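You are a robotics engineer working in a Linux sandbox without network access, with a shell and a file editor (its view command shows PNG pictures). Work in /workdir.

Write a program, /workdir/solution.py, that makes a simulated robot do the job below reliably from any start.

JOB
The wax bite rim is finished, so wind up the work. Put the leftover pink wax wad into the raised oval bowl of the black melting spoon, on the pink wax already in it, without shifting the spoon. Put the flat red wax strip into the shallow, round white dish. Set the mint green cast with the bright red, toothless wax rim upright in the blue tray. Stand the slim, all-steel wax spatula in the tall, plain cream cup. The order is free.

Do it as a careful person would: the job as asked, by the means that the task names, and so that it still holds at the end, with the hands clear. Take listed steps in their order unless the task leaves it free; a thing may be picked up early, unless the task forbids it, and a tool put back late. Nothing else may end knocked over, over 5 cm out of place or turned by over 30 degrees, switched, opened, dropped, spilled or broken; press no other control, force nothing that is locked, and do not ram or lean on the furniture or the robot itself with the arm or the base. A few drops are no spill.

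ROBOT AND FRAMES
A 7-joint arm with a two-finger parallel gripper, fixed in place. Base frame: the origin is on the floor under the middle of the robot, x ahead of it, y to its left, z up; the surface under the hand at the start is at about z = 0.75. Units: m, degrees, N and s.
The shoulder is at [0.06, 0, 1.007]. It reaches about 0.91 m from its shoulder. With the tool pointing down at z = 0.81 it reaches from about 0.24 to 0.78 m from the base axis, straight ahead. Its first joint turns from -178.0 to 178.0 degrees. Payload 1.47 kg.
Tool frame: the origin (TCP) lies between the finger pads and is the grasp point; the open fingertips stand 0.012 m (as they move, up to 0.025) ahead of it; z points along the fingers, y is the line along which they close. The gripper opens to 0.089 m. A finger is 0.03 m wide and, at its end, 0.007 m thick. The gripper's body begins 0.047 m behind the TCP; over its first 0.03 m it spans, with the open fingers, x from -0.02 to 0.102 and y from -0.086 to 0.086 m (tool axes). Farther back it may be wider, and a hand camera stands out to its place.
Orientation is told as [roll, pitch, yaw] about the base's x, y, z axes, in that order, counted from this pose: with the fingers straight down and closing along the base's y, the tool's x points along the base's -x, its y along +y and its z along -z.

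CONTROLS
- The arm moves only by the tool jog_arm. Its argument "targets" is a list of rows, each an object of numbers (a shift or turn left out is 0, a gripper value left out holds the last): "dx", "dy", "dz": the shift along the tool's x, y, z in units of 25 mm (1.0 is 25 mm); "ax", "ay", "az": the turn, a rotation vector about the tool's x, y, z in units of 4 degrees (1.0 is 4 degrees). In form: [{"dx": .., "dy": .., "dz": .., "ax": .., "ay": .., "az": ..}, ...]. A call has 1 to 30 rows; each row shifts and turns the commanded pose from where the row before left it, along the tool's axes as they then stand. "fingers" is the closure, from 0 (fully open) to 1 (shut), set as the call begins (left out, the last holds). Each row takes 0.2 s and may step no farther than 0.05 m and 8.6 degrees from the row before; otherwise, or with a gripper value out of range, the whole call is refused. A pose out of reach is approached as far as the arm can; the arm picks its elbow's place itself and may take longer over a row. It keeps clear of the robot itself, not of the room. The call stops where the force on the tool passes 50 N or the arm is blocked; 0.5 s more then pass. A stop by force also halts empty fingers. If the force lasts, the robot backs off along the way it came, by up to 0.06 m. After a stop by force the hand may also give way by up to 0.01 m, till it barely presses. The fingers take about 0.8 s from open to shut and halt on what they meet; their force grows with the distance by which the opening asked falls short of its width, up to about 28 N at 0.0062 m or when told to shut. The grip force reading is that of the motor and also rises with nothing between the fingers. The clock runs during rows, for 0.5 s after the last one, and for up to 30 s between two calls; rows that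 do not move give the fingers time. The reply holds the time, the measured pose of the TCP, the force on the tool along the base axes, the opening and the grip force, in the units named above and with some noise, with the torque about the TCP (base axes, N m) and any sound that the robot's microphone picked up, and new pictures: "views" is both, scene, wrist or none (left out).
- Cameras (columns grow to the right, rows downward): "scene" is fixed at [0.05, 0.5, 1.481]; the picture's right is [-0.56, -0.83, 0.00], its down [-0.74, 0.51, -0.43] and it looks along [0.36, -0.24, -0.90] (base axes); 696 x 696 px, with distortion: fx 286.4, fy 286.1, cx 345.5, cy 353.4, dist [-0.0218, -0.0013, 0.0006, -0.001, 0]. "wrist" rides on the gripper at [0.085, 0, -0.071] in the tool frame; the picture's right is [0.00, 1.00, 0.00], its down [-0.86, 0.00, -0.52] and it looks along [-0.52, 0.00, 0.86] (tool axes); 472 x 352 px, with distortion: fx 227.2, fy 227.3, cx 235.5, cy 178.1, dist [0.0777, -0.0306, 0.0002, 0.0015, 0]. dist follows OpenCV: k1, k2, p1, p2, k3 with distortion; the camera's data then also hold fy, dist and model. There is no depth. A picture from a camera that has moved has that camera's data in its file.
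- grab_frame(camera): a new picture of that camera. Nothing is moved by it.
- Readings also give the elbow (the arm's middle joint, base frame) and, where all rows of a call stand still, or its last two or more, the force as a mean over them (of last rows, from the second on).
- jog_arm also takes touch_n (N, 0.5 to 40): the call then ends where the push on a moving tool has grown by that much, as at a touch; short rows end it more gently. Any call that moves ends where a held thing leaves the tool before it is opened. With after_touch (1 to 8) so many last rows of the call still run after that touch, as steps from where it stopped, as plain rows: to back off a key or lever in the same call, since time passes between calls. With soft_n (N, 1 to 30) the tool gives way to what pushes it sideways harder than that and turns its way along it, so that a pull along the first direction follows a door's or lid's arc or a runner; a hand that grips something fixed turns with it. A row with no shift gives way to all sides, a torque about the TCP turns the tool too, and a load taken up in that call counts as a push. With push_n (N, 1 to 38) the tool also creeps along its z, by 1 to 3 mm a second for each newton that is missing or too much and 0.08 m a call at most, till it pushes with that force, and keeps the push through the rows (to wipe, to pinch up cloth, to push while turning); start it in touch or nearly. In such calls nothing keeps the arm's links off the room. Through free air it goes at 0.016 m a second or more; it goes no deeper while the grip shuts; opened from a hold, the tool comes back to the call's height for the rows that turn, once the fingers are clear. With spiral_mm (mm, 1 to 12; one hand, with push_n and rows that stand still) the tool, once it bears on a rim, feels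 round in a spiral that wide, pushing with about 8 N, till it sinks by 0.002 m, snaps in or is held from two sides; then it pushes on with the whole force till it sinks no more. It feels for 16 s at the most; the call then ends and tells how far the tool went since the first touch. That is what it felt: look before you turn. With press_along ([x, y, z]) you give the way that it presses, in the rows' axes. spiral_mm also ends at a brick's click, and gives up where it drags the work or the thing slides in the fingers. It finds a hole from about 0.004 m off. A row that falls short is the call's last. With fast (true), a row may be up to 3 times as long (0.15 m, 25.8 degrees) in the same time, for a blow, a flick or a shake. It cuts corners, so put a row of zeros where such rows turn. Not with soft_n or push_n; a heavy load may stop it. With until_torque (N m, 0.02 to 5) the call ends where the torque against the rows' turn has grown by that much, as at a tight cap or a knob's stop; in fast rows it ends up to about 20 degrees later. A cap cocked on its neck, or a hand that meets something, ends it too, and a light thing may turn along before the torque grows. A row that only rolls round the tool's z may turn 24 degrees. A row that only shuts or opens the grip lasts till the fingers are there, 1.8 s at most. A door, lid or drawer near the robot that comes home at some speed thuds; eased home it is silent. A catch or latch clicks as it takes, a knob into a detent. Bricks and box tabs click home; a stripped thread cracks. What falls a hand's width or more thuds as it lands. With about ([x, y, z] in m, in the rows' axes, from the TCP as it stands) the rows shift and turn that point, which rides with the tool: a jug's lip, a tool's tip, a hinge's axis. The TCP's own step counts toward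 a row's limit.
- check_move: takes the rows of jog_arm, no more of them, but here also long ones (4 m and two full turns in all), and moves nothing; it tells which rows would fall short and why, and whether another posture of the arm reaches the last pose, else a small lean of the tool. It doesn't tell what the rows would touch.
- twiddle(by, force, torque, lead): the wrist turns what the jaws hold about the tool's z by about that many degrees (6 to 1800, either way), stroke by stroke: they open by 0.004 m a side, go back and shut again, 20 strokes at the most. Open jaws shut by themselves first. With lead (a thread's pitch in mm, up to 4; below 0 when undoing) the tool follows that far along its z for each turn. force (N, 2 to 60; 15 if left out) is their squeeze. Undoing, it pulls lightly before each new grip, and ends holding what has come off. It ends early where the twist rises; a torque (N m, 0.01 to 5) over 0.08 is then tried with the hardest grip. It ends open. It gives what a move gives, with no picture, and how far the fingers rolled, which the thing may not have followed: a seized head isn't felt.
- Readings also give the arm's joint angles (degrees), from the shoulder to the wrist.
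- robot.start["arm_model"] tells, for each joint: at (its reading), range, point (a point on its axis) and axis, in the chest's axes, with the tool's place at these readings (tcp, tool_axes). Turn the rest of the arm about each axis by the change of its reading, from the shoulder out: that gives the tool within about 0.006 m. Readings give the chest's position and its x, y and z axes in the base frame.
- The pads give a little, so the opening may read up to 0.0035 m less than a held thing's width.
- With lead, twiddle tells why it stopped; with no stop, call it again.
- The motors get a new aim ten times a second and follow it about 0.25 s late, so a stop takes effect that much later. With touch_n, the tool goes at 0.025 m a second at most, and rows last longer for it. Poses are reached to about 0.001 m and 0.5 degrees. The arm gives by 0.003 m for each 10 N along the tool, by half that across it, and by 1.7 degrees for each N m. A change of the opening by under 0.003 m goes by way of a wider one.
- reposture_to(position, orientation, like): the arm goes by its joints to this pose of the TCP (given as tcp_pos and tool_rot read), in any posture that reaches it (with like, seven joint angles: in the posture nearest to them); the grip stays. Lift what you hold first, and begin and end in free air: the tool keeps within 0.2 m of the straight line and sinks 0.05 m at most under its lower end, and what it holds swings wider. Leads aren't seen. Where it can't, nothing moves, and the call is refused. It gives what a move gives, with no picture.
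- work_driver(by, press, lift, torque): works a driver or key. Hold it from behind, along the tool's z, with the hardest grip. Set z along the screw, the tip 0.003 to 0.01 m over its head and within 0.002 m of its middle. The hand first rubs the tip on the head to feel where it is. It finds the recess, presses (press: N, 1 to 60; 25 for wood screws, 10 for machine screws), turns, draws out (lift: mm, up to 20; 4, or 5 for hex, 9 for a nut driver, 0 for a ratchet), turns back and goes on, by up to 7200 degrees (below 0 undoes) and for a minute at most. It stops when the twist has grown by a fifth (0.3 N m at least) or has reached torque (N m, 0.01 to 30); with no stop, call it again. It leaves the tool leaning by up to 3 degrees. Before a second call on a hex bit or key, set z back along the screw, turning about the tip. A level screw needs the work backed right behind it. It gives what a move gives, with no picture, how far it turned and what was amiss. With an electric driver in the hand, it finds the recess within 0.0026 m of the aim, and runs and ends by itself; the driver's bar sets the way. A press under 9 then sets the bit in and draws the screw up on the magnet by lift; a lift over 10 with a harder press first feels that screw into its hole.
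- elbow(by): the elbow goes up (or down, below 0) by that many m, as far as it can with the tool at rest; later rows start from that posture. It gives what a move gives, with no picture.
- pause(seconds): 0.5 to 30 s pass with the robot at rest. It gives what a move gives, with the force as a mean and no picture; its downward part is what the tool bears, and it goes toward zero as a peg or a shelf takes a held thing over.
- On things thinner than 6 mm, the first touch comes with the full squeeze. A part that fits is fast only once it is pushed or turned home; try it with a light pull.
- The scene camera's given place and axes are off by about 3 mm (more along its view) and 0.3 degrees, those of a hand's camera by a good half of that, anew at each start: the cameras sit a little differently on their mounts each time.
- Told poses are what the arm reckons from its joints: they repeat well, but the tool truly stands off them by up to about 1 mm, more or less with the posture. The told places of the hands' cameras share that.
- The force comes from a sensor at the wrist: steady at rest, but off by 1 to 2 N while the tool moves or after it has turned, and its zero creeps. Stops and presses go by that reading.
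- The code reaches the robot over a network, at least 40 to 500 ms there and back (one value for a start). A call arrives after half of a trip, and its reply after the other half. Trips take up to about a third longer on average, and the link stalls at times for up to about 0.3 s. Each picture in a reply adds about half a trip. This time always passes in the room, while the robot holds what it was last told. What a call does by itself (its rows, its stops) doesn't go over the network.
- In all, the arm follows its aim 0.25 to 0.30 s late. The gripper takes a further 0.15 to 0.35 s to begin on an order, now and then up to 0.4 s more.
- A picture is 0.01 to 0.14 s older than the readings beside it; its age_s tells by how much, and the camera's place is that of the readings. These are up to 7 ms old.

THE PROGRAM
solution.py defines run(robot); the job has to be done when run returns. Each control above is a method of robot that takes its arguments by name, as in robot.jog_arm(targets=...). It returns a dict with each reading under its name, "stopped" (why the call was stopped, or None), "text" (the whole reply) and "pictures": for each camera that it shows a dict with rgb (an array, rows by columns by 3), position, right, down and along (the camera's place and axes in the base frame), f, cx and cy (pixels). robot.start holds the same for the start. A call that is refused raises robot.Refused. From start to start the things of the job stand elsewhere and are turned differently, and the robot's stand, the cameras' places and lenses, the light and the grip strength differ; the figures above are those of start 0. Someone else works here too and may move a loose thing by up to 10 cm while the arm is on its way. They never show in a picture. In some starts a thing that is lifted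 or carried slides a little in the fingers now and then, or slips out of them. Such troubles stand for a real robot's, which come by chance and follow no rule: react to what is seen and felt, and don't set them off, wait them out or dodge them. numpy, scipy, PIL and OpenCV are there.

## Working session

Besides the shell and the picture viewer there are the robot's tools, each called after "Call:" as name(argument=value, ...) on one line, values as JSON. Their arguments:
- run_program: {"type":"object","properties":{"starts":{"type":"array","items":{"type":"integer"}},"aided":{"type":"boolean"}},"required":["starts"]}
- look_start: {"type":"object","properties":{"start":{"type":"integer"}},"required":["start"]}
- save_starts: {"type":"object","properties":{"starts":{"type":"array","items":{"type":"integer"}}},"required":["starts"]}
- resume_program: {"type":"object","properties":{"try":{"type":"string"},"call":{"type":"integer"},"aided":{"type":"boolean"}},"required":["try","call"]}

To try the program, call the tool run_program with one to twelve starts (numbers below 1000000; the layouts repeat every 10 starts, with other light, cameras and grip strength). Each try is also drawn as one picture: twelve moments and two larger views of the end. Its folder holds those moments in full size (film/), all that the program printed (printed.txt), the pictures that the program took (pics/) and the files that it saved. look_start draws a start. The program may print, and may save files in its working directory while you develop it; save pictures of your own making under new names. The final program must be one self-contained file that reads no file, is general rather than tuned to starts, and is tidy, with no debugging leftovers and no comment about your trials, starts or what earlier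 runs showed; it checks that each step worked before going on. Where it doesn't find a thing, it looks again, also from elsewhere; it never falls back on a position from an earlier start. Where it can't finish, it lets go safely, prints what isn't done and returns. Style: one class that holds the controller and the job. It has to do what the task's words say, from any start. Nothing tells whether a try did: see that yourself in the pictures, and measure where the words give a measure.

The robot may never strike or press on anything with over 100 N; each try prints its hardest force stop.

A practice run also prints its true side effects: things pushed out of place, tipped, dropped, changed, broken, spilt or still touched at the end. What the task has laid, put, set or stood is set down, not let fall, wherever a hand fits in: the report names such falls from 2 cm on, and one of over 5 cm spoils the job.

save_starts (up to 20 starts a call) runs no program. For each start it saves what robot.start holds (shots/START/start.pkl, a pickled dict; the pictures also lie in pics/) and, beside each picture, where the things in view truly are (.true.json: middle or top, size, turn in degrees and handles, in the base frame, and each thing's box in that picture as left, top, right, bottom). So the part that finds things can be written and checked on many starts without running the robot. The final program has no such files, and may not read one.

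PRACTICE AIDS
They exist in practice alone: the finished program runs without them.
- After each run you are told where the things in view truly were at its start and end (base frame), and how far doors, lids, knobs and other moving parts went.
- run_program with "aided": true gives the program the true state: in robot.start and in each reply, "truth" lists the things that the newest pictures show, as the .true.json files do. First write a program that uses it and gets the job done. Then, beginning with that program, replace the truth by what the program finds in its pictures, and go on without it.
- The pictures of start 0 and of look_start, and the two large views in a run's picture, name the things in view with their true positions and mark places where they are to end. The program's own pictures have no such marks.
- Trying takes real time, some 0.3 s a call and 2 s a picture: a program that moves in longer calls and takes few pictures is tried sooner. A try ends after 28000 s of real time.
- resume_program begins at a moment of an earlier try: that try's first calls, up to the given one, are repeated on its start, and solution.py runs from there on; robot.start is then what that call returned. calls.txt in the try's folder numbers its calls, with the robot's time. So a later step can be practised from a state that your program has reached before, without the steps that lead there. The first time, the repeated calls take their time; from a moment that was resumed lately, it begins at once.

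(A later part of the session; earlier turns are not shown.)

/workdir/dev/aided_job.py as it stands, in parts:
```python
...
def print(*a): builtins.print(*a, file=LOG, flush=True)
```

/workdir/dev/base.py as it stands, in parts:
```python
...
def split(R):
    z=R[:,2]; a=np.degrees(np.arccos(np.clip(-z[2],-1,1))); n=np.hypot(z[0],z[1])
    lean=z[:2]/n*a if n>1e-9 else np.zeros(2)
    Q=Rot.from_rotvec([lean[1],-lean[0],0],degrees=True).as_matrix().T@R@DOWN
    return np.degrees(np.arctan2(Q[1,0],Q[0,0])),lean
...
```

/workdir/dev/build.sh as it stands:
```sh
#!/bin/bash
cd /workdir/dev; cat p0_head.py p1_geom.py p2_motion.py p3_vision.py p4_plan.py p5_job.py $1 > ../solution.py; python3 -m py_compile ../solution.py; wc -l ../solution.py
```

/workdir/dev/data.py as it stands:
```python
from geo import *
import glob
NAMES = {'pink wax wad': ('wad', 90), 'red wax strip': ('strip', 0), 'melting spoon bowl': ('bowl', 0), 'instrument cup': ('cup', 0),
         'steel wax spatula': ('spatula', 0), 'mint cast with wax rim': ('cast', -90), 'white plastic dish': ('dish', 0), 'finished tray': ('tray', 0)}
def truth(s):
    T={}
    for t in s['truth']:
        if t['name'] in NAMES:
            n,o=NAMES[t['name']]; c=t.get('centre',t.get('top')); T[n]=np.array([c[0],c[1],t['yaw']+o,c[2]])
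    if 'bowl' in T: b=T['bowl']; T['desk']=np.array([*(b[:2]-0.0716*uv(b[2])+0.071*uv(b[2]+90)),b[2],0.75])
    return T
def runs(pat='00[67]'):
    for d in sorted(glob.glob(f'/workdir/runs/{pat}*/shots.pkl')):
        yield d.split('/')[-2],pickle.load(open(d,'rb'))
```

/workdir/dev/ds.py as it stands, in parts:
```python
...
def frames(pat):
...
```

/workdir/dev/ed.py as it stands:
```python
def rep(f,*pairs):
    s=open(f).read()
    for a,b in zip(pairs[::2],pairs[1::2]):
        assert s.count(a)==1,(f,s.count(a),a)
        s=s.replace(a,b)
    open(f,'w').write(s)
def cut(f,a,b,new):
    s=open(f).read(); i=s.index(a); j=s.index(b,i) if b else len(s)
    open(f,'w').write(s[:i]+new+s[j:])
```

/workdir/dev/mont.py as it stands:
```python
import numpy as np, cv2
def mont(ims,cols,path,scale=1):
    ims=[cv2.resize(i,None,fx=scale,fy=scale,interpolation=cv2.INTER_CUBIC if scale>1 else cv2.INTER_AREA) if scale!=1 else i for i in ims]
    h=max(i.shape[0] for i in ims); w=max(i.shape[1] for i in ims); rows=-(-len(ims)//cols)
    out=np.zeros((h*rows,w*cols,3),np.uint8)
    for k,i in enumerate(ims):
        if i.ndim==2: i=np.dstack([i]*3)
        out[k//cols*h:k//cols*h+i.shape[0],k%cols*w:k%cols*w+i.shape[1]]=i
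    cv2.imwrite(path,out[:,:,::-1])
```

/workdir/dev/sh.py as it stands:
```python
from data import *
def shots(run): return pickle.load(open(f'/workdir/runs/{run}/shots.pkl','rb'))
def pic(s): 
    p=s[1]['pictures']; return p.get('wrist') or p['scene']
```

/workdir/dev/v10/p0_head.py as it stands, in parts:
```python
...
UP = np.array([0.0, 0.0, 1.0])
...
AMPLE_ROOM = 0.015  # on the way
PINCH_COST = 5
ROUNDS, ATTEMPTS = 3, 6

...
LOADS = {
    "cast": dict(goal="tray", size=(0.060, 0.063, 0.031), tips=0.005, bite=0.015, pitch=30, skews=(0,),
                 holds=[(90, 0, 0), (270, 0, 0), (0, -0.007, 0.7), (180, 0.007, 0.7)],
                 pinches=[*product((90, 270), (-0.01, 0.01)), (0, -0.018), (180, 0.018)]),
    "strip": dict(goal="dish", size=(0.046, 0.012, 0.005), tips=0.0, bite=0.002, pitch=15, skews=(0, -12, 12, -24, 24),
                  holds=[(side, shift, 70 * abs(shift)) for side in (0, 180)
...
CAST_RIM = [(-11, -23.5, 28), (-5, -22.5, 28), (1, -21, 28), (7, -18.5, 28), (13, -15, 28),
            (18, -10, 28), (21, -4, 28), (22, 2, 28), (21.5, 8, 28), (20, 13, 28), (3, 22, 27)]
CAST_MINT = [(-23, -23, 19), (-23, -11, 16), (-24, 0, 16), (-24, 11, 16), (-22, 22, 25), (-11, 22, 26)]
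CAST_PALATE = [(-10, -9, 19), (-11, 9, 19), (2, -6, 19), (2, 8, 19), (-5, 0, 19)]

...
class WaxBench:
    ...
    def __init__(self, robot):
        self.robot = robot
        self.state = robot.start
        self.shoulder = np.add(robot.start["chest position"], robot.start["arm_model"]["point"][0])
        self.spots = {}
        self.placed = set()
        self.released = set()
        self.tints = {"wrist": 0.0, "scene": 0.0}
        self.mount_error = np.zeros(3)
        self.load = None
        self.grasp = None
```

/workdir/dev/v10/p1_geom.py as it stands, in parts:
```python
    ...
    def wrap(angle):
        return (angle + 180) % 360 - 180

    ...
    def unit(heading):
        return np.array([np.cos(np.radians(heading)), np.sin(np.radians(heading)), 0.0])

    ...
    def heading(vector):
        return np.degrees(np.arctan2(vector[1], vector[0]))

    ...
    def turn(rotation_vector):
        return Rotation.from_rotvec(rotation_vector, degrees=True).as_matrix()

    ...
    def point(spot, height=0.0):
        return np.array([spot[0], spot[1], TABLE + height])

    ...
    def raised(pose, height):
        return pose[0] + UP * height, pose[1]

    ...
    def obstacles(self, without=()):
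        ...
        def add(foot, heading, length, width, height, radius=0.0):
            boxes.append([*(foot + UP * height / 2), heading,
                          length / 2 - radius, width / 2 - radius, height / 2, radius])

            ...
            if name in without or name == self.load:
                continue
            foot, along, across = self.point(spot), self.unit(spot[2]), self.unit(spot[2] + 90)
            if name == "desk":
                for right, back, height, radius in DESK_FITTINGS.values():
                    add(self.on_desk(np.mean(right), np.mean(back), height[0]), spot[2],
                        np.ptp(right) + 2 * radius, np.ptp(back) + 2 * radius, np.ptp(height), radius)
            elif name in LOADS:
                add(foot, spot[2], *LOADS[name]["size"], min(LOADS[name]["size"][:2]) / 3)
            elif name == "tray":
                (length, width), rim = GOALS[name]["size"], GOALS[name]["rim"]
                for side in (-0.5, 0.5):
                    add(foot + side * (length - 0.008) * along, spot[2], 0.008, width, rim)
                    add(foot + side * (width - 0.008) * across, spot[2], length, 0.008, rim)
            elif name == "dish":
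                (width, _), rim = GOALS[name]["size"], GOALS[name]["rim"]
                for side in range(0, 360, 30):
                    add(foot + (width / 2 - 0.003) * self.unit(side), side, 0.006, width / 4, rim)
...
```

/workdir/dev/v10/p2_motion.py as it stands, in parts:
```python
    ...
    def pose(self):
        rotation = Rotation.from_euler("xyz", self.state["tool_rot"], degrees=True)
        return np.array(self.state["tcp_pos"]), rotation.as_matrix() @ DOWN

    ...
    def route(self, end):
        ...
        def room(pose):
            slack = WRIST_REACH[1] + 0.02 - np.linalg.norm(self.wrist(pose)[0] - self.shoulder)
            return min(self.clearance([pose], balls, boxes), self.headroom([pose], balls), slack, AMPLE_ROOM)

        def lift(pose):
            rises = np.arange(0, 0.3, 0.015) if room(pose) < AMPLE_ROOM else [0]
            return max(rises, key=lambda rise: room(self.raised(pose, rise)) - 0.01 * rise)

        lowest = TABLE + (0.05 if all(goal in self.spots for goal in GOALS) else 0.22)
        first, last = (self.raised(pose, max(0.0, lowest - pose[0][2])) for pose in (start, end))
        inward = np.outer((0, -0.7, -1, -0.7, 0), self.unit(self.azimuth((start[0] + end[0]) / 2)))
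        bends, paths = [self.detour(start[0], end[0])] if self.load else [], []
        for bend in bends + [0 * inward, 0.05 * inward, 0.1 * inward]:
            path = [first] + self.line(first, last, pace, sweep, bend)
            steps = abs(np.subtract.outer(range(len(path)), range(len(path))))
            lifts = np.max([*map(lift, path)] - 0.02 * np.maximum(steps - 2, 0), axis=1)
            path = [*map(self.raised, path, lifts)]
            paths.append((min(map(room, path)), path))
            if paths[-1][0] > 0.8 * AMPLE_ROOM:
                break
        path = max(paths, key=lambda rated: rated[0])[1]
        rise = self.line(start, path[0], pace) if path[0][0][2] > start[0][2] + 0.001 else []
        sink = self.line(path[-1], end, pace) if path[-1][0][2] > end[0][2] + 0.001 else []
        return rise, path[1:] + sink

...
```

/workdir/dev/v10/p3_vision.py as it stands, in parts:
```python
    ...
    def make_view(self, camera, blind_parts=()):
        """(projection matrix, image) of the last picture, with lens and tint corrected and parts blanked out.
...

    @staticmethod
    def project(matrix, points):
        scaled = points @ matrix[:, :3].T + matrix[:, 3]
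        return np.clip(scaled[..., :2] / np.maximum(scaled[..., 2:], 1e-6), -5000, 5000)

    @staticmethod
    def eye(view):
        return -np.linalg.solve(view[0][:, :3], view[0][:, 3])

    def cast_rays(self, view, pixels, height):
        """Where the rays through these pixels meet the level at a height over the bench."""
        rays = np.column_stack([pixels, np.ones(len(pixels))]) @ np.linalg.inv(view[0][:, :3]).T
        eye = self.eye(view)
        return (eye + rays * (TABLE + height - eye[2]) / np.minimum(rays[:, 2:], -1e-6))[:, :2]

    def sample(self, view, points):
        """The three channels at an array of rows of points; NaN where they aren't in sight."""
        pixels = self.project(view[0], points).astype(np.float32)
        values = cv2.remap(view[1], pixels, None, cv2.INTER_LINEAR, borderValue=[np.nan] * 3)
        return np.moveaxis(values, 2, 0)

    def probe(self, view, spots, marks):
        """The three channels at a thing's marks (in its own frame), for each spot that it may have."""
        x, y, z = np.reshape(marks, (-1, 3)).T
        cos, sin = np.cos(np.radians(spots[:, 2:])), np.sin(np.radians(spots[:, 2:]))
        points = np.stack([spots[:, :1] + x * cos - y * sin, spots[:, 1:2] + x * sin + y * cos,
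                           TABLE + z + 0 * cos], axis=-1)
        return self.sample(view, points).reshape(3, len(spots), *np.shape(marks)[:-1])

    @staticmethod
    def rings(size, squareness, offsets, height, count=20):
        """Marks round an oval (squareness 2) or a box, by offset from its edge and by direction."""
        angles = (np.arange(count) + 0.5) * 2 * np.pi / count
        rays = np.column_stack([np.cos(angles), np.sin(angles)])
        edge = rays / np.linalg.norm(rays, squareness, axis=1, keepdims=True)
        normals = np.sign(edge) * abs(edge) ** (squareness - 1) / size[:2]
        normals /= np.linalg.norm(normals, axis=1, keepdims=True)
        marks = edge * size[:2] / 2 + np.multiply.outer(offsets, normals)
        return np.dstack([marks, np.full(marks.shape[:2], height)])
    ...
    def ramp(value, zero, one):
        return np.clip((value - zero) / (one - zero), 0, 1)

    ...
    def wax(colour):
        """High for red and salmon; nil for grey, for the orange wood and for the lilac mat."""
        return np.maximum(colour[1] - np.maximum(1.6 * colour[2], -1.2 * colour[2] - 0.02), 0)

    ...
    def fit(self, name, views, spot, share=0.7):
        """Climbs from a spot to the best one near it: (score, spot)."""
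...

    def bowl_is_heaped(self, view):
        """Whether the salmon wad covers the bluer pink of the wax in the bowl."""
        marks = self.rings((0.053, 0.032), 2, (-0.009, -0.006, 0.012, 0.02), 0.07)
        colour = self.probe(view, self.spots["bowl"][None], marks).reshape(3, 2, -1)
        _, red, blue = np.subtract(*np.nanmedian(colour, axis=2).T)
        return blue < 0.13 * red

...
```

```bash
cd /workdir/dev; grep -h "pick cast -> True" ../runs/0*/log.txt | awk '{print $NF}' | sort | uniq -c | tr '\n' ';'; python - <<'P'
from sh import *
from mont import *
I=[]
for r,ii in [('018_start61',range(15,21,2)),('018_start62',range(13,19,2)),('018_start63',(13,14,15)),('018_start65',(13,14,16)),('018_start68',(13,14,16)),('016_start40',(6,7,8))]:
    S=shots(r)
    for i in ii:
        p=pic(S[i]); t=[t for t in S[i][1]['truth'] if 'mint' in t['name']]
        if not t: continue
        t=t[0]; d=np.array(t['centre'])-p['position']; z=d@p['along']; u,v=p['cx']+p['f']*(d@p['right'])/z,p['cy']+p['f']*(d@p['down'])/z; h=int(p['f']*.06/z)
        I.append(cv2.resize(cv2.getRectSubPix(p['rgb'],(2*h,2*h),(u,v)),(220,220),interpolation=cv2.INTER_CUBIC))
    print(r,t)
mont(I,6,'/tmp/m.png')
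P
```

```text
      1 0.0593;      1 0.0598;     13 0.0599;      9 0.06;      7 0.0601;      1 0.0602;      5 0.0605;      2 0.0608;      1 0.0612;      1 0.0616;      6 0.0627;      1 0.0628;      2 0.0629;      1 0.0631;      2 0.0632;      4 0.0633;      4 0.0634;      1 0.0661;018_start61 {'name': 'mint cast with wax rim', 'centre': [0.02, 0.691, 0.769], 'size': [0.063, 0.06, 0.031], 'yaw': -117.0, 'tilt': 179, 'foot_top_z': [0.753, 0.785]}
018_start62 {'name': 'mint cast with wax rim', 'centre': [0.097, 0.492, 0.78], 'size': [0.063, 0.06, 0.031], 'yaw': -139.0, 'tilt': 151, 'foot_top_z': [0.746, 0.814]}
018_start63 {'name': 'mint cast with wax rim', 'centre': [0.164, 0.462, 0.782], 'size': [0.063, 0.06, 0.031], 'yaw': -87.0, 'tilt': 28, 'foot_top_z': [0.752, 0.812]}
018_start65 {'name': 'mint cast with wax rim', 'centre': [0.189, 0.603, 0.78], 'size': [0.063, 0.06, 0.031], 'yaw': 128.0, 'tilt': 92, 'foot_top_z': [0.746, 0.813]}
018_start68 {'name': 'mint cast with wax rim', 'centre': [0.524, 0.357, 0.78], 'size': [0.063, 0.06, 0.031], 'yaw': -2.0, 'tilt': 90, 'foot_top_z': [0.747, 0.813]}
016_start40 {'name': 'mint cast with wax rim', 'centre': [0.391, 0.453, 0.766], 'size': [0.063, 0.06, 0.031], 'yaw': 59.0, 'tilt': 0, 'foot_top_z': [0.751, 0.782]}
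```

View /tmp/m.png

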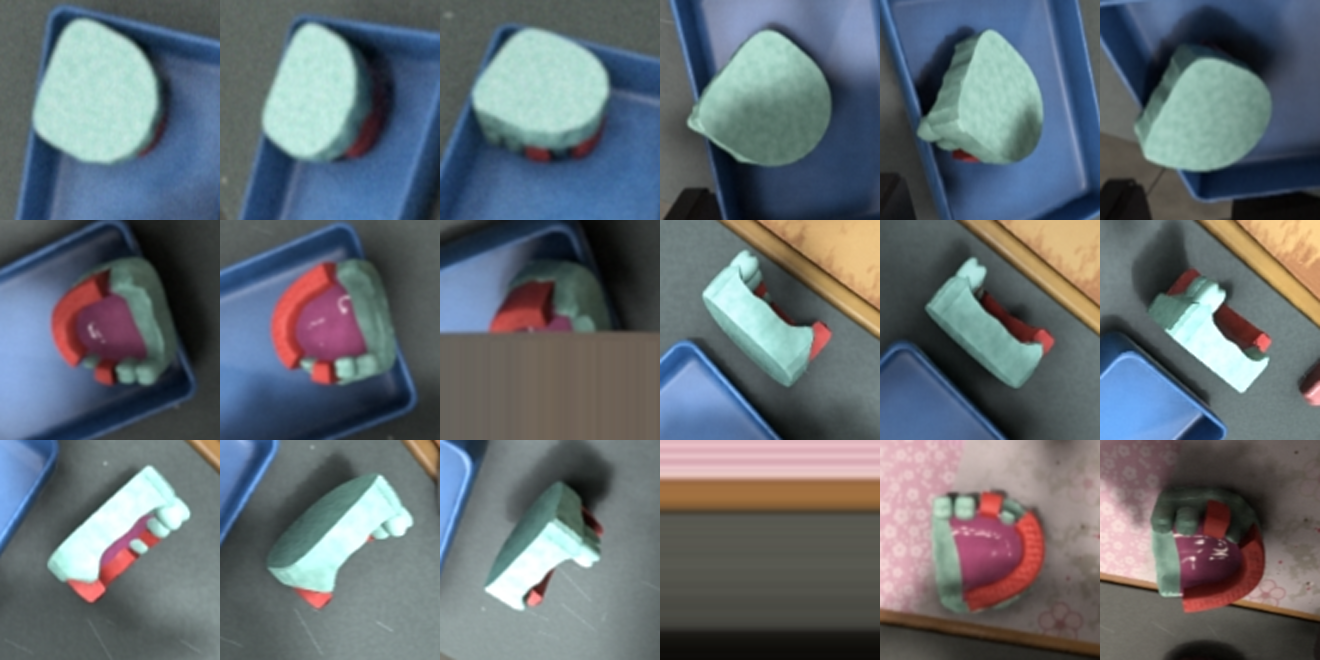

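```bash
cd /workdir/dev; ./build.sh; python - <<'P'
from sh import *
from ev import *
from mont import *
w=WB(Rb); I=[]
def flat(r,i,z,flip):
    s=shots(r)[i][1]; w.state=s; v=w.make_view('wrist'); t=[t for t in s['truth'] if 'mint' in t['name']][0]
    g=np.arange(-40,40,.2)/1000; X,Y=np.meshgrid(g,-g); h=t['yaw']+(90 if flip else -90)
    P=np.array([*t['centre'][:2],z])+X[...,None]*w.unit(h)+Y[...,None]*w.unit(h+90)*(-1 if flip else 1)
    c=w.sample(v,P); G_=c[0]-(c[1]+c[2])/3; im=np.clip(np.exp(np.dstack([G_+c[1],G_,G_+c[2]]))-8,0,255).astype(np.uint8).copy()
    im[::50]=im[::50]//2+120; im[:,::50]=im[:,::50]//2+120; I.append(im)
flat('018_start61',15,.785,1)
S=shots('016_start44'); i=[k for k,s in enumerate(S) if s[0]=='check cast'][0]
flat('016_start44',i,.769,0); flat('016_start44',i,.783,0)
mont(I,3,'/tmp/m.png')
P
```

```text
1311 ../solution.py
```

View /tmp/m.png

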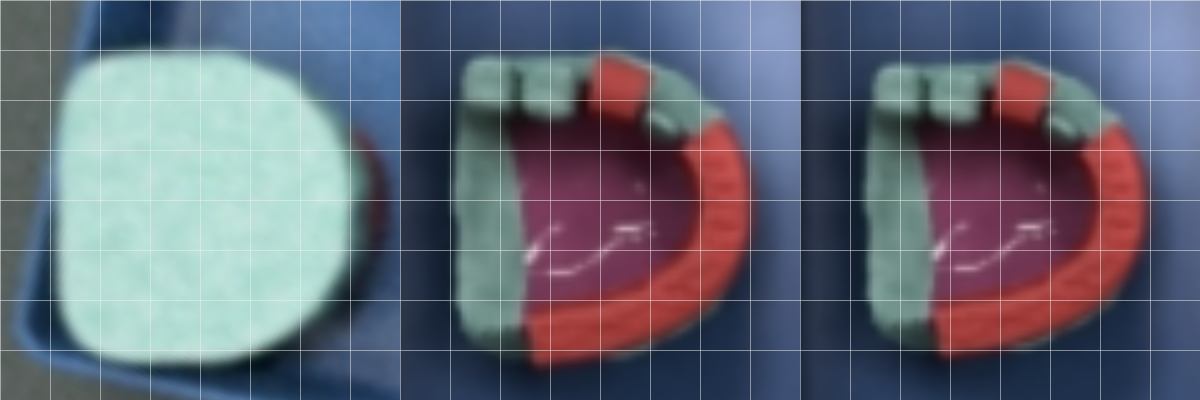

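```bash
cd /workdir/dev; python - <<'P'
from ed import *
rep('p0_head.py',"""CAST_PALATE = [""","""CAST_HALF_BASE = [(-29, 7), (-28, 20), (-20, 29), (-6, 30), (7, 29), (18, 24), (26, 15), (30, 5)]
CAST_PALATE = [""",
"""        self.load = None
""","""        self.tumbled = None
        self.load = None
""",
"""PINCH_COST = 5
""","""PITCHES = (-42, 58)  # between these, neither the camera nor the back of the hand meets the bench
PINCH_COST = 5
""")
rep('p1_geom.py',"""                add(foot, spot[2], *LOADS[name]["size"], min(LOADS[name]["size"][:2]) / 3)
""","""                length, width, height = LOADS[name]["size"]
                add(foot, spot[2], length, width, width if name == "cast" and self.tumbled else height, width / 3)
""")
rep('p2_motion.py',"""            rises = np.arange(0, 0.3, 0.015) if room(pose) < AMPLE_ROOM else [0]
            return max(rises, key=lambda rise: room(self.raised(pose, rise)) - 0.01 * rise)
""","""            rises = np.linspace(0, 0.55, 24) ** 2 if room(pose) < AMPLE_ROOM else [0]
            return max(rises, key=lambda rise: room(self.raised(pose, rise)) - 0.01 * rise)
""","""            lifts = np.max([*map(lift, path)] - 0.02 * np.maximum(steps - 2, 0), axis=1)
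            path = [*map(self.raised, path, lifts)]
""","""            lifts, heights = np.array([(lift(pose), pose[0][2]) for pose in path]).T
            # The arm cuts corners, so a pose's neighbours are lifted too, though not over its height.
            shared = np.minimum(lifts, lifts + heights - heights[:, None]) - 0.02 * np.maximum(steps - 2, 0)
            path = [*map(self.raised, path, shared.max(1))]
""")
rep('p3_vision.py','''    def bowl_is_heaped(self''','''    def rate_tumbled(self, view, centres, rotations):
        """Rates marks all over the cast: those that face the camera by their own colour, others by any of its colours."""
        base = np.array([(x, side * y, 0) for x, y in CAST_HALF_BASE for side in (-1, 1)])
        wall, level = np.multiply(CAST_RIM, (1.2, 1.2, 0.9)), np.array([1, 1, 0]) / 30
        parts = [(base + 2 * UP, base * level, False), (base + 12 * UP, base * level, False),
                 (0.8 * base, -UP, False), (CAST_MINT, UP, False),
                 (CAST_RIM + CAST_PALATE, UP, True), (wall, wall * level, True)]
        marks = np.array([(*mark, *normal, waxen) for places, normals, waxen in parts
                          for mark, normal in zip(places, np.broadcast_to(normals, np.shape(places)))])
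        points = centres[:, None] + (marks[:, :3] / 1000 - UP * LOADS["cast"]["size"][2] / 2) @ rotations.swapaxes(1, 2)
        sight = self.eye(view) - centres.mean(0)
        facing = self.ramp(sight / np.linalg.norm(sight) @ rotations @ marks[:, 3:6].T, 0.0, 0.5)
        colour = self.sample(view, points)
        mint = self.mint(colour)
        red = self.ramp(np.maximum(self.wax(colour), np.minimum(colour[1], colour[2])), 0.18, 0.32)
        return facing * np.where(marks[:, 6], red, mint) + (1 - facing) * np.minimum(red + mint, 1)

    def cast_pose(self, views):
        """The best fit of the cast near its last spot, however it lies: (score, centre, axes)."""
        random, count = np.random.default_rng(0), 3000
        centres = self.point(self.spots["cast"], 0.025) + random.uniform(-0.14, 0.14, (count, 3)) * (1, 1, 0)
        turns = Rotation.identity(count)
        for scatter in np.geomspace(2.5, 0.02, 20):
            turns = Rotation.from_rotvec(random.normal(0, scatter, (count, 3))) * turns
            centres = centres + random.normal(0, 0.003 * np.sqrt(scatter), (count, 3))
            rates = np.array([self.rate_tumbled(view, centres, turns.as_matrix()) for view in views])
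            scores = np.nan_to_num(rates, nan=0.2).mean((0, 2))
            best = np.repeat(np.argsort(-scores)[:count // 30], 30)
            centres, turns = centres[best], turns[best]
        return scores.max(), centres[0], turns[0].as_matrix()

    def bowl_is_heaped(self''')
P
./build.sh; cat > ev4.py <<'P'
from ds import *
import time
B=[]
for run,i,tag,w,V,T,SS in frames(sys.argv[1]):
    t=[t for t in SS[0]['truth'] if 'mint' in t['name']]
    if i>0 and tag.split('/')[-1] in('locate cast','has_tumbled') and t: B.append((V[0],t[0]))
    else: B=[]
    if len(B)==4:
        w.spots['cast']=w.spots['cast']+(.05,.03,0); t0=time.time(); sc,c,ax=w.cast_pose([b[0] for b in B]); t=B[0][1]
        print(run,i,'%.2f'%sc,(1000*(c-t['centre'])).round(1),'tilt %.0f / %.0f'%(np.degrees(np.arccos(ax[2,2])),t['tilt']),'yaw err %.0f'%w.wrap(w.heading(ax[:,1])-t['yaw']),'%.1fs'%(time.time()-t0))
P
OMP_NUM_THREADS=1 python ev4.py '018*'
```

```text
1348 ../solution.py
018_start61 18 0.93 [2.1 4.7 2.2] tilt 133 / 179 yaw err 119 1.2s
018_start61 68 0.28 [ -6.2   7.9 -19. ] tilt 128 / 179 yaw err -129 1.2s
018_start61 86 0.27 [ -2.5   9.2 -11.3] tilt 140 / 179 yaw err -33 1.3s
018_start62 16 0.98 [-6.6  4.6  2.7] tilt 114 / 151 yaw err 10 1.1s
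018_start62 82 0.36 [ -3.5  -2.5 -21.8] tilt 138 / 151 yaw err -54 1.1s
018_start62 123 0.34 [-1.9  5.2 -9.1] tilt 49 / 151 yaw err 140 1.1s
018_start65 16 0.80 [-0.5  2.5 -3.8] tilt 86 / 92 yaw err 0 1.1s
018_start65 33 0.82 [ 0.1  3.2 -3. ] tilt 95 / 92 yaw err -3 1.1s
018_start65 40 0.78 [ 1.3  2.  -2.7] tilt 97 / 92 yaw err 4 1.2s
018_start65 83 0.77 [ 0.7  4.2 -2.8] tilt 93 / 92 yaw err -4 1.2s
018_start65 93 0.48 [ -6.6  -5.3 -12.6] tilt 138 / 179 yaw err 14 1.2s
018_start65 116 0.27 [14.  11.9  1.1] tilt 138 / 179 yaw err -97 1.2s
018_start68 16 0.73 [ 0.3  0.8 -6.4] tilt 81 / 90 yaw err 2 1.1s
018_start68 23 0.83 [1.2 1.2 1. ] tilt 92 / 90 yaw err -3 1.1s
018_start68 35 0.78 [-0.5 -0.   2.5] tilt 92 / 92 yaw err -3 1.0s
018_start68 81 0.74 [-1.2 -0.3  1. ] tilt 94 / 92 yaw err -3 1.0s
018_start68 94 0.75 [-0.8 -0.6  2.9] tilt 93 / 92 yaw err -3 1.1s
```

```bash
cd /workdir/dev; python - <<'P'
from ed import *
cut('p3_vision.py','    def rate_tumbled','    def bowl_is_heaped','''    @staticmethod
    def cast_marks():
        """Marks all over the cast as rows of: place (3) from its middle, outward direction (3), 1 for wax."""
        base = np.array([(x, side * y, 0) for x, y in CAST_HALF_BASE for side in (-1, 1)])
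        wall, outward = np.multiply(CAST_RIM, (1.2, 1.2, 1)), np.array([1, 1, 0]) / 30
        parts = [(base + UP, base * outward, 0), (base + 12 * UP, base * outward, 0), (0.8 * base, -UP, 0),
                 (CAST_MINT, UP, 0), (CAST_RIM + CAST_PALATE, UP, 1), (wall, wall * outward, 1)]
        middle = UP * LOADS["cast"]["size"][2] / 2
        return np.array([(*(place / 1000 - middle), *normal, waxen) for places, normals, waxen in parts
                         for place, normal in zip(*np.broadcast_arrays(places, normals))])

    def score_tumbled(self, view, centres, rotations):
        """How well the cast fits at each pose, by its colours and by their absence round its outline."""
        marks, sight = self.cast_marks(), self.eye(view) - centres.mean(0)
        points = centres[:, None] + marks[:, :3] @ rotations.swapaxes(1, 2)
        spokes = self.rings((2, 2), 2, [0], 0)[0, :, :2] @ np.linalg.svd([sight])[2][1:]
        outline = np.take_along_axis(points, (points @ spokes.T).argmax(1)[..., None], 1)
        colour = self.sample(view, np.hstack([points, outline + 0.004 * spokes]))
        red = self.ramp(np.maximum(self.wax(colour), np.minimum(colour[1], colour[2])), 0.18, 0.32)
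        (red, mint), beyond = np.split(np.nan_to_num([red, self.mint(colour)], nan=0.2), [len(marks)], axis=2)
        facing = self.ramp(sight / np.linalg.norm(sight) @ rotations @ marks[:, 3:6].T, 0.0, 0.5)
        matched = facing * np.where(marks[:, 6], red, mint) + (1 - facing) * (red + mint)
        return matched.mean(1) * (1 - 0.5 * beyond.sum(0).mean(1))

    def cast_pose(self, views):
        """The best fit of the cast near its last spot, however it lies: (score, centre, axes)."""
        random, count = np.random.default_rng(0), 3000
        centres = self.point(self.spots["cast"], 0.025) + random.uniform(-0.14, 0.14, (count, 3)) * (1, 1, 0)
        turns = Rotation.identity(count)
        for scatter in np.geomspace(2.5, 0.02, 20):
            turns = Rotation.from_rotvec(random.normal(0, scatter, (count, 3))) * turns
            centres = centres + random.normal(0, 0.003 * np.sqrt(scatter), (count, 3))
            scores = np.mean([self.score_tumbled(view, centres, turns.as_matrix()) for view in views], axis=0)
            best = np.repeat(np.argsort(-scores)[:count // 30], 30)
            centres, turns = centres[best], turns[best]
        return scores.max(), centres[0], turns[0].as_matrix()

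''')
P
./build.sh; sed -i "s/and t: B.append/and t and w.apart(t[0]['centre'],w.cast_rays(V[0],[[235,140]],0)[0])<.08: B.append/" ev4.py; OMP_NUM_THREADS=1 python ev4.py '018*'
```

```text
1354 ../solution.py
018_start61 18 0.89 [-0.3  4.3  4.2] tilt 139 / 179 yaw err 137 2.6s
018_start62 16 0.94 [-1.7  3.1  2.5] tilt 143 / 151 yaw err -3 2.6s
018_start65 16 0.73 [-1.6  2.3 -0.7] tilt 91 / 92 yaw err 2 2.4s
018_start65 26 0.78 [ 0.4  1.5 -1.1] tilt 86 / 92 yaw err -0 2.3s
018_start65 33 0.76 [2.6 1.4 4.4] tilt 86 / 92 yaw err -16 2.5s
018_start65 40 0.70 [-1.1  3.3 -5.3] tilt 103 / 92 yaw err 0 2.4s
018_start65 83 0.70 [2.  1.8 2.3] tilt 95 / 92 yaw err -1 2.1s
018_start65 93 0.46 [-5.8 -5.7 -5.1] tilt 130 / 179 yaw err 59 2.4s
018_start68 16 0.68 [1.4 2.3 1. ] tilt 87 / 90 yaw err 0 2.4s
018_start68 23 0.75 [ 0.6  1.8 -1.1] tilt 87 / 90 yaw err 1 2.5s
018_start68 35 0.78 [-0.8  0.2  3.5] tilt 91 / 92 yaw err -3 2.4s
018_start68 81 0.72 [-0.4  0.   5.4] tilt 93 / 92 yaw err -3 2.6s
018_start68 94 0.74 [-0.9  0.1  2.5] tilt 92 / 92 yaw err -3 2.6s
```

```bash
cd /workdir/dev; python - <<'P'
from ed import *
cut('p3_vision.py','    def cast_pose','    def bowl_is_heaped','''    def cast_pose(self, views):
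        """The best fit of the cast near its last spot, however it lies: (score, centre, axes)."""
        random = np.random.default_rng(0)

        def best_near(fit, spread, twist, count):
            noise = random.uniform(-1, 1, (2, count, 3)) * (np.arange(count) > 0)[:, None]
            centres, rotations = fit[1] + spread * noise[0], self.turn(twist * noise[1]) @ fit[2]
            scores = np.mean([self.score_tumbled(view, centres, rotations) for view in views], axis=0)
            return scores.max(), centres[scores.argmax()], rotations[scores.argmax()]

        rough = best_near((0, self.point(self.spots["cast"], 0.025), np.eye(3)), (0.16, 0.16, 0), 180, 4000)
        fits = [best_near(rough, 0.012, 180, 300) for _ in range(24)]
        for stage, twist in enumerate(np.geomspace(35, 3, 22)):
            fits = sorted(fits, key=lambda fit: -fit[0])[:24 - stage]
            fits = [best_near(fit, twist / 4000, twist, 100) for fit in fits]
        return max(fits, key=lambda fit: fit[0])

''')
P
./build.sh; OMP_NUM_THREADS=1 python ev4.py '018*'
```

```text
1358 ../solution.py
018_start61 18 0.89 [0.7 5.4 2.9] tilt 138 / 179 yaw err 135 2.1s
018_start62 16 0.93 [-1.7  3.   2.7] tilt 141 / 151 yaw err -2 2.0s
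018_start65 16 0.72 [-0.4  0.4  0.3] tilt 91 / 92 yaw err -0 2.2s
018_start65 26 0.78 [ 0.1  1.7 -0.8] tilt 86 / 92 yaw err 1 2.1s
018_start65 33 0.75 [2.7 1.6 4.8] tilt 86 / 92 yaw err -19 2.1s
018_start65 40 0.70 [-0.4  3.5 -6.6] tilt 103 / 92 yaw err -2 2.1s
018_start65 83 0.70 [2.6 1.3 8.7] tilt 92 / 92 yaw err -4 2.0s
018_start65 93 0.45 [-6.  -5.7 -5.5] tilt 130 / 179 yaw err 58 2.1s
018_start68 16 0.68 [ 1.5  2.2 -1.4] tilt 87 / 90 yaw err -0 2.1s
018_start68 23 0.74 [-1.3  0.7  3.1] tilt 96 / 90 yaw err 0 2.1s
018_start68 35 0.78 [-0.8  0.2  1.8] tilt 92 / 92 yaw err -3 2.0s
018_start68 81 0.71 [-0.8 -0.3  2.1] tilt 94 / 92 yaw err -2 2.0s
018_start68 94 0.73 [-0.3 -0.1  2.3] tilt 92 / 92 yaw err -2 2.0s
```

```bash
cd /workdir/dev; cat >> ev4.py <<'P'
        if (run[-2:],i) in eval(sys.argv[2]):
            for v,_ in B:
                col=np.moveaxis(np.nan_to_num(v[1]),2,0); red=w.ramp(np.maximum(w.wax(col),np.minimum(col[1],col[2])),.18,.32)
                im=(np.dstack([red,w.mint(col),0*red])*170+np.exp(col[0])[...,None]/3.2).astype(np.uint8); u=w.project(v[0],c)
                im=cv2.resize(cv2.getRectSubPix(im,(110,110),tuple(map(float,u))),None,fx=2.5,fy=2.5)
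                for p in w.project(v[0],c+w.cast_marks()[:32,:3]@ax.T): cv2.circle(im,tuple(int(x) for x in (p-u+55)*2.5),1,(255,255,255),-1)
                IM.append(im)
if IM: mont(IM,4,'/tmp/m.png')
P
sed -i 's/^B=\[\]/B=[]; IM=[]/' ev4.py; OMP_NUM_THREADS=1 python ev4.py '018*6[15]' "[('61',18),('65',40),('65',93)]" >/dev/null
```

```text
(no output)
```

View /tmp/m.png

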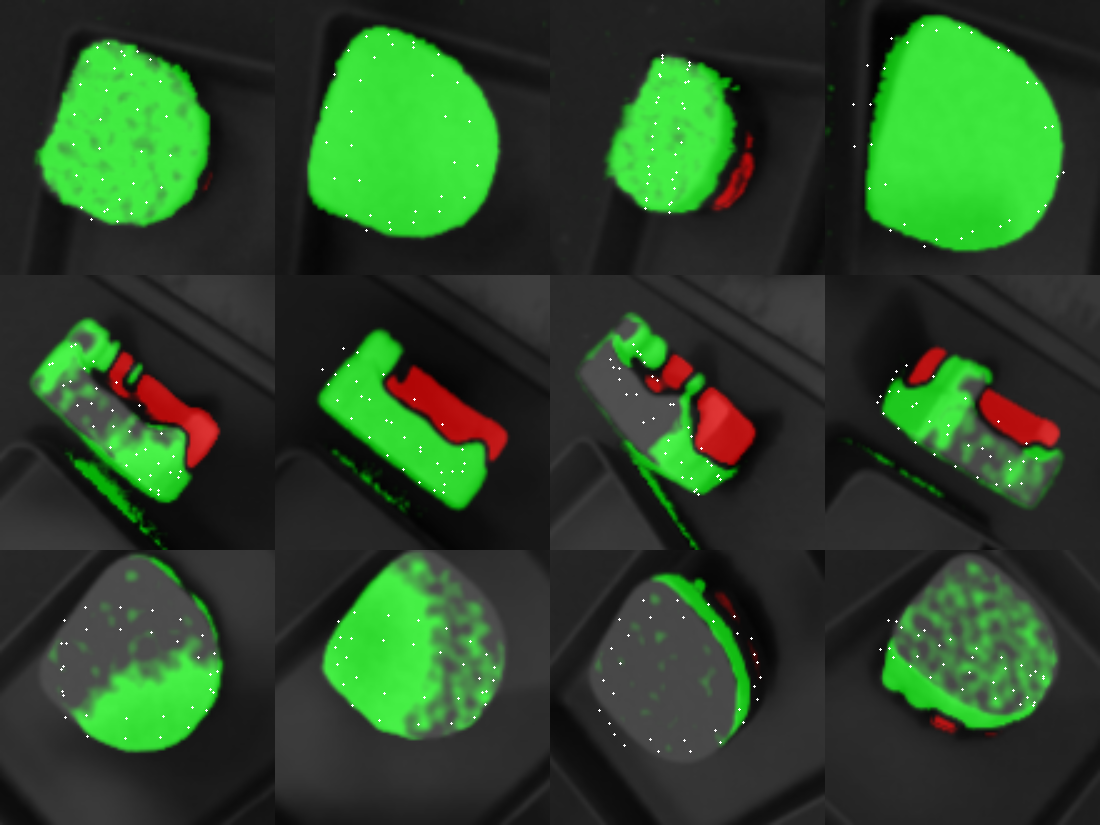

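```bash
cd /workdir/dev; python - <<'P'
from ed import *
cut('p3_vision.py','        red = self.ramp(np.maximum(self.wax(colour), np.minimum(colour[1], colour[2])), 0.18','    def cast_pose','''        red = self.ramp(np.maximum(self.wax(colour), np.minimum(colour[1], colour[2])), 0.15, 0.3)
        bleached = self.ramp(colour[0], 5.2, 5.4) * self.ramp(-colour[1] - np.maximum(colour[2], 0), 0.015, 0.05)
        masks = np.nan_to_num([red, np.maximum(self.mint(colour), bleached), self.ramp(colour[0], 4.1, 3.7)], nan=0.2)
        (red, mint, dark), beyond = np.split(masks, [len(marks)], axis=2)
        facing = self.ramp(sight / np.linalg.norm(sight) @ rotations @ marks[:, 3:6].T, 0.0, 0.5)
        matched = facing * np.where(marks[:, 6], red, mint) + (1 - facing) * (red + mint)
        return np.maximum(matched, 0.4 * dark).mean(1) * (1 - 0.8 * beyond[:2].sum(0).mean(1))

''')
P
./build.sh; OMP_NUM_THREADS=1 python ev4.py '018*' '[]'
```

```text
1360 ../solution.py
018_start61 18 0.90 [-0.   0.8  0.2] tilt 170 / 179 yaw err 2 2.3s
018_start62 16 0.93 [-2.1  3.   0.4] tilt 146 / 151 yaw err -3 2.2s
018_start65 16 0.86 [-1.5  3.8  0.4] tilt 95 / 92 yaw err -1 2.1s
018_start65 26 0.82 [2.4 2.2 5.9] tilt 88 / 92 yaw err -4 2.1s
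018_start65 33 0.84 [2.9 1.7 6.8] tilt 89 / 92 yaw err -4 2.1s
018_start65 40 0.81 [-1.8  6.2 10.1] tilt 94 / 92 yaw err 2 2.1s
018_start65 83 0.81 [-1.1  4.9  6.8] tilt 91 / 92 yaw err 1 2.1s
018_start65 93 0.89 [-0.6  3.4  0.7] tilt 145 / 179 yaw err 120 2.1s
018_start68 16 0.82 [1.3 2.  0.9] tilt 92 / 90 yaw err -0 2.1s
018_start68 23 0.79 [-1.  -0.5  3.3] tilt 89 / 90 yaw err -7 2.2s
018_start68 35 0.88 [1.3 0.4 0.4] tilt 92 / 92 yaw err -3 2.3s
018_start68 81 0.88 [-0.7  0.1  2.7] tilt 91 / 92 yaw err -3 2.2s
018_start68 94 0.88 [-0.6 -0.4  3.5] tilt 93 / 92 yaw err -3 2.2s
```

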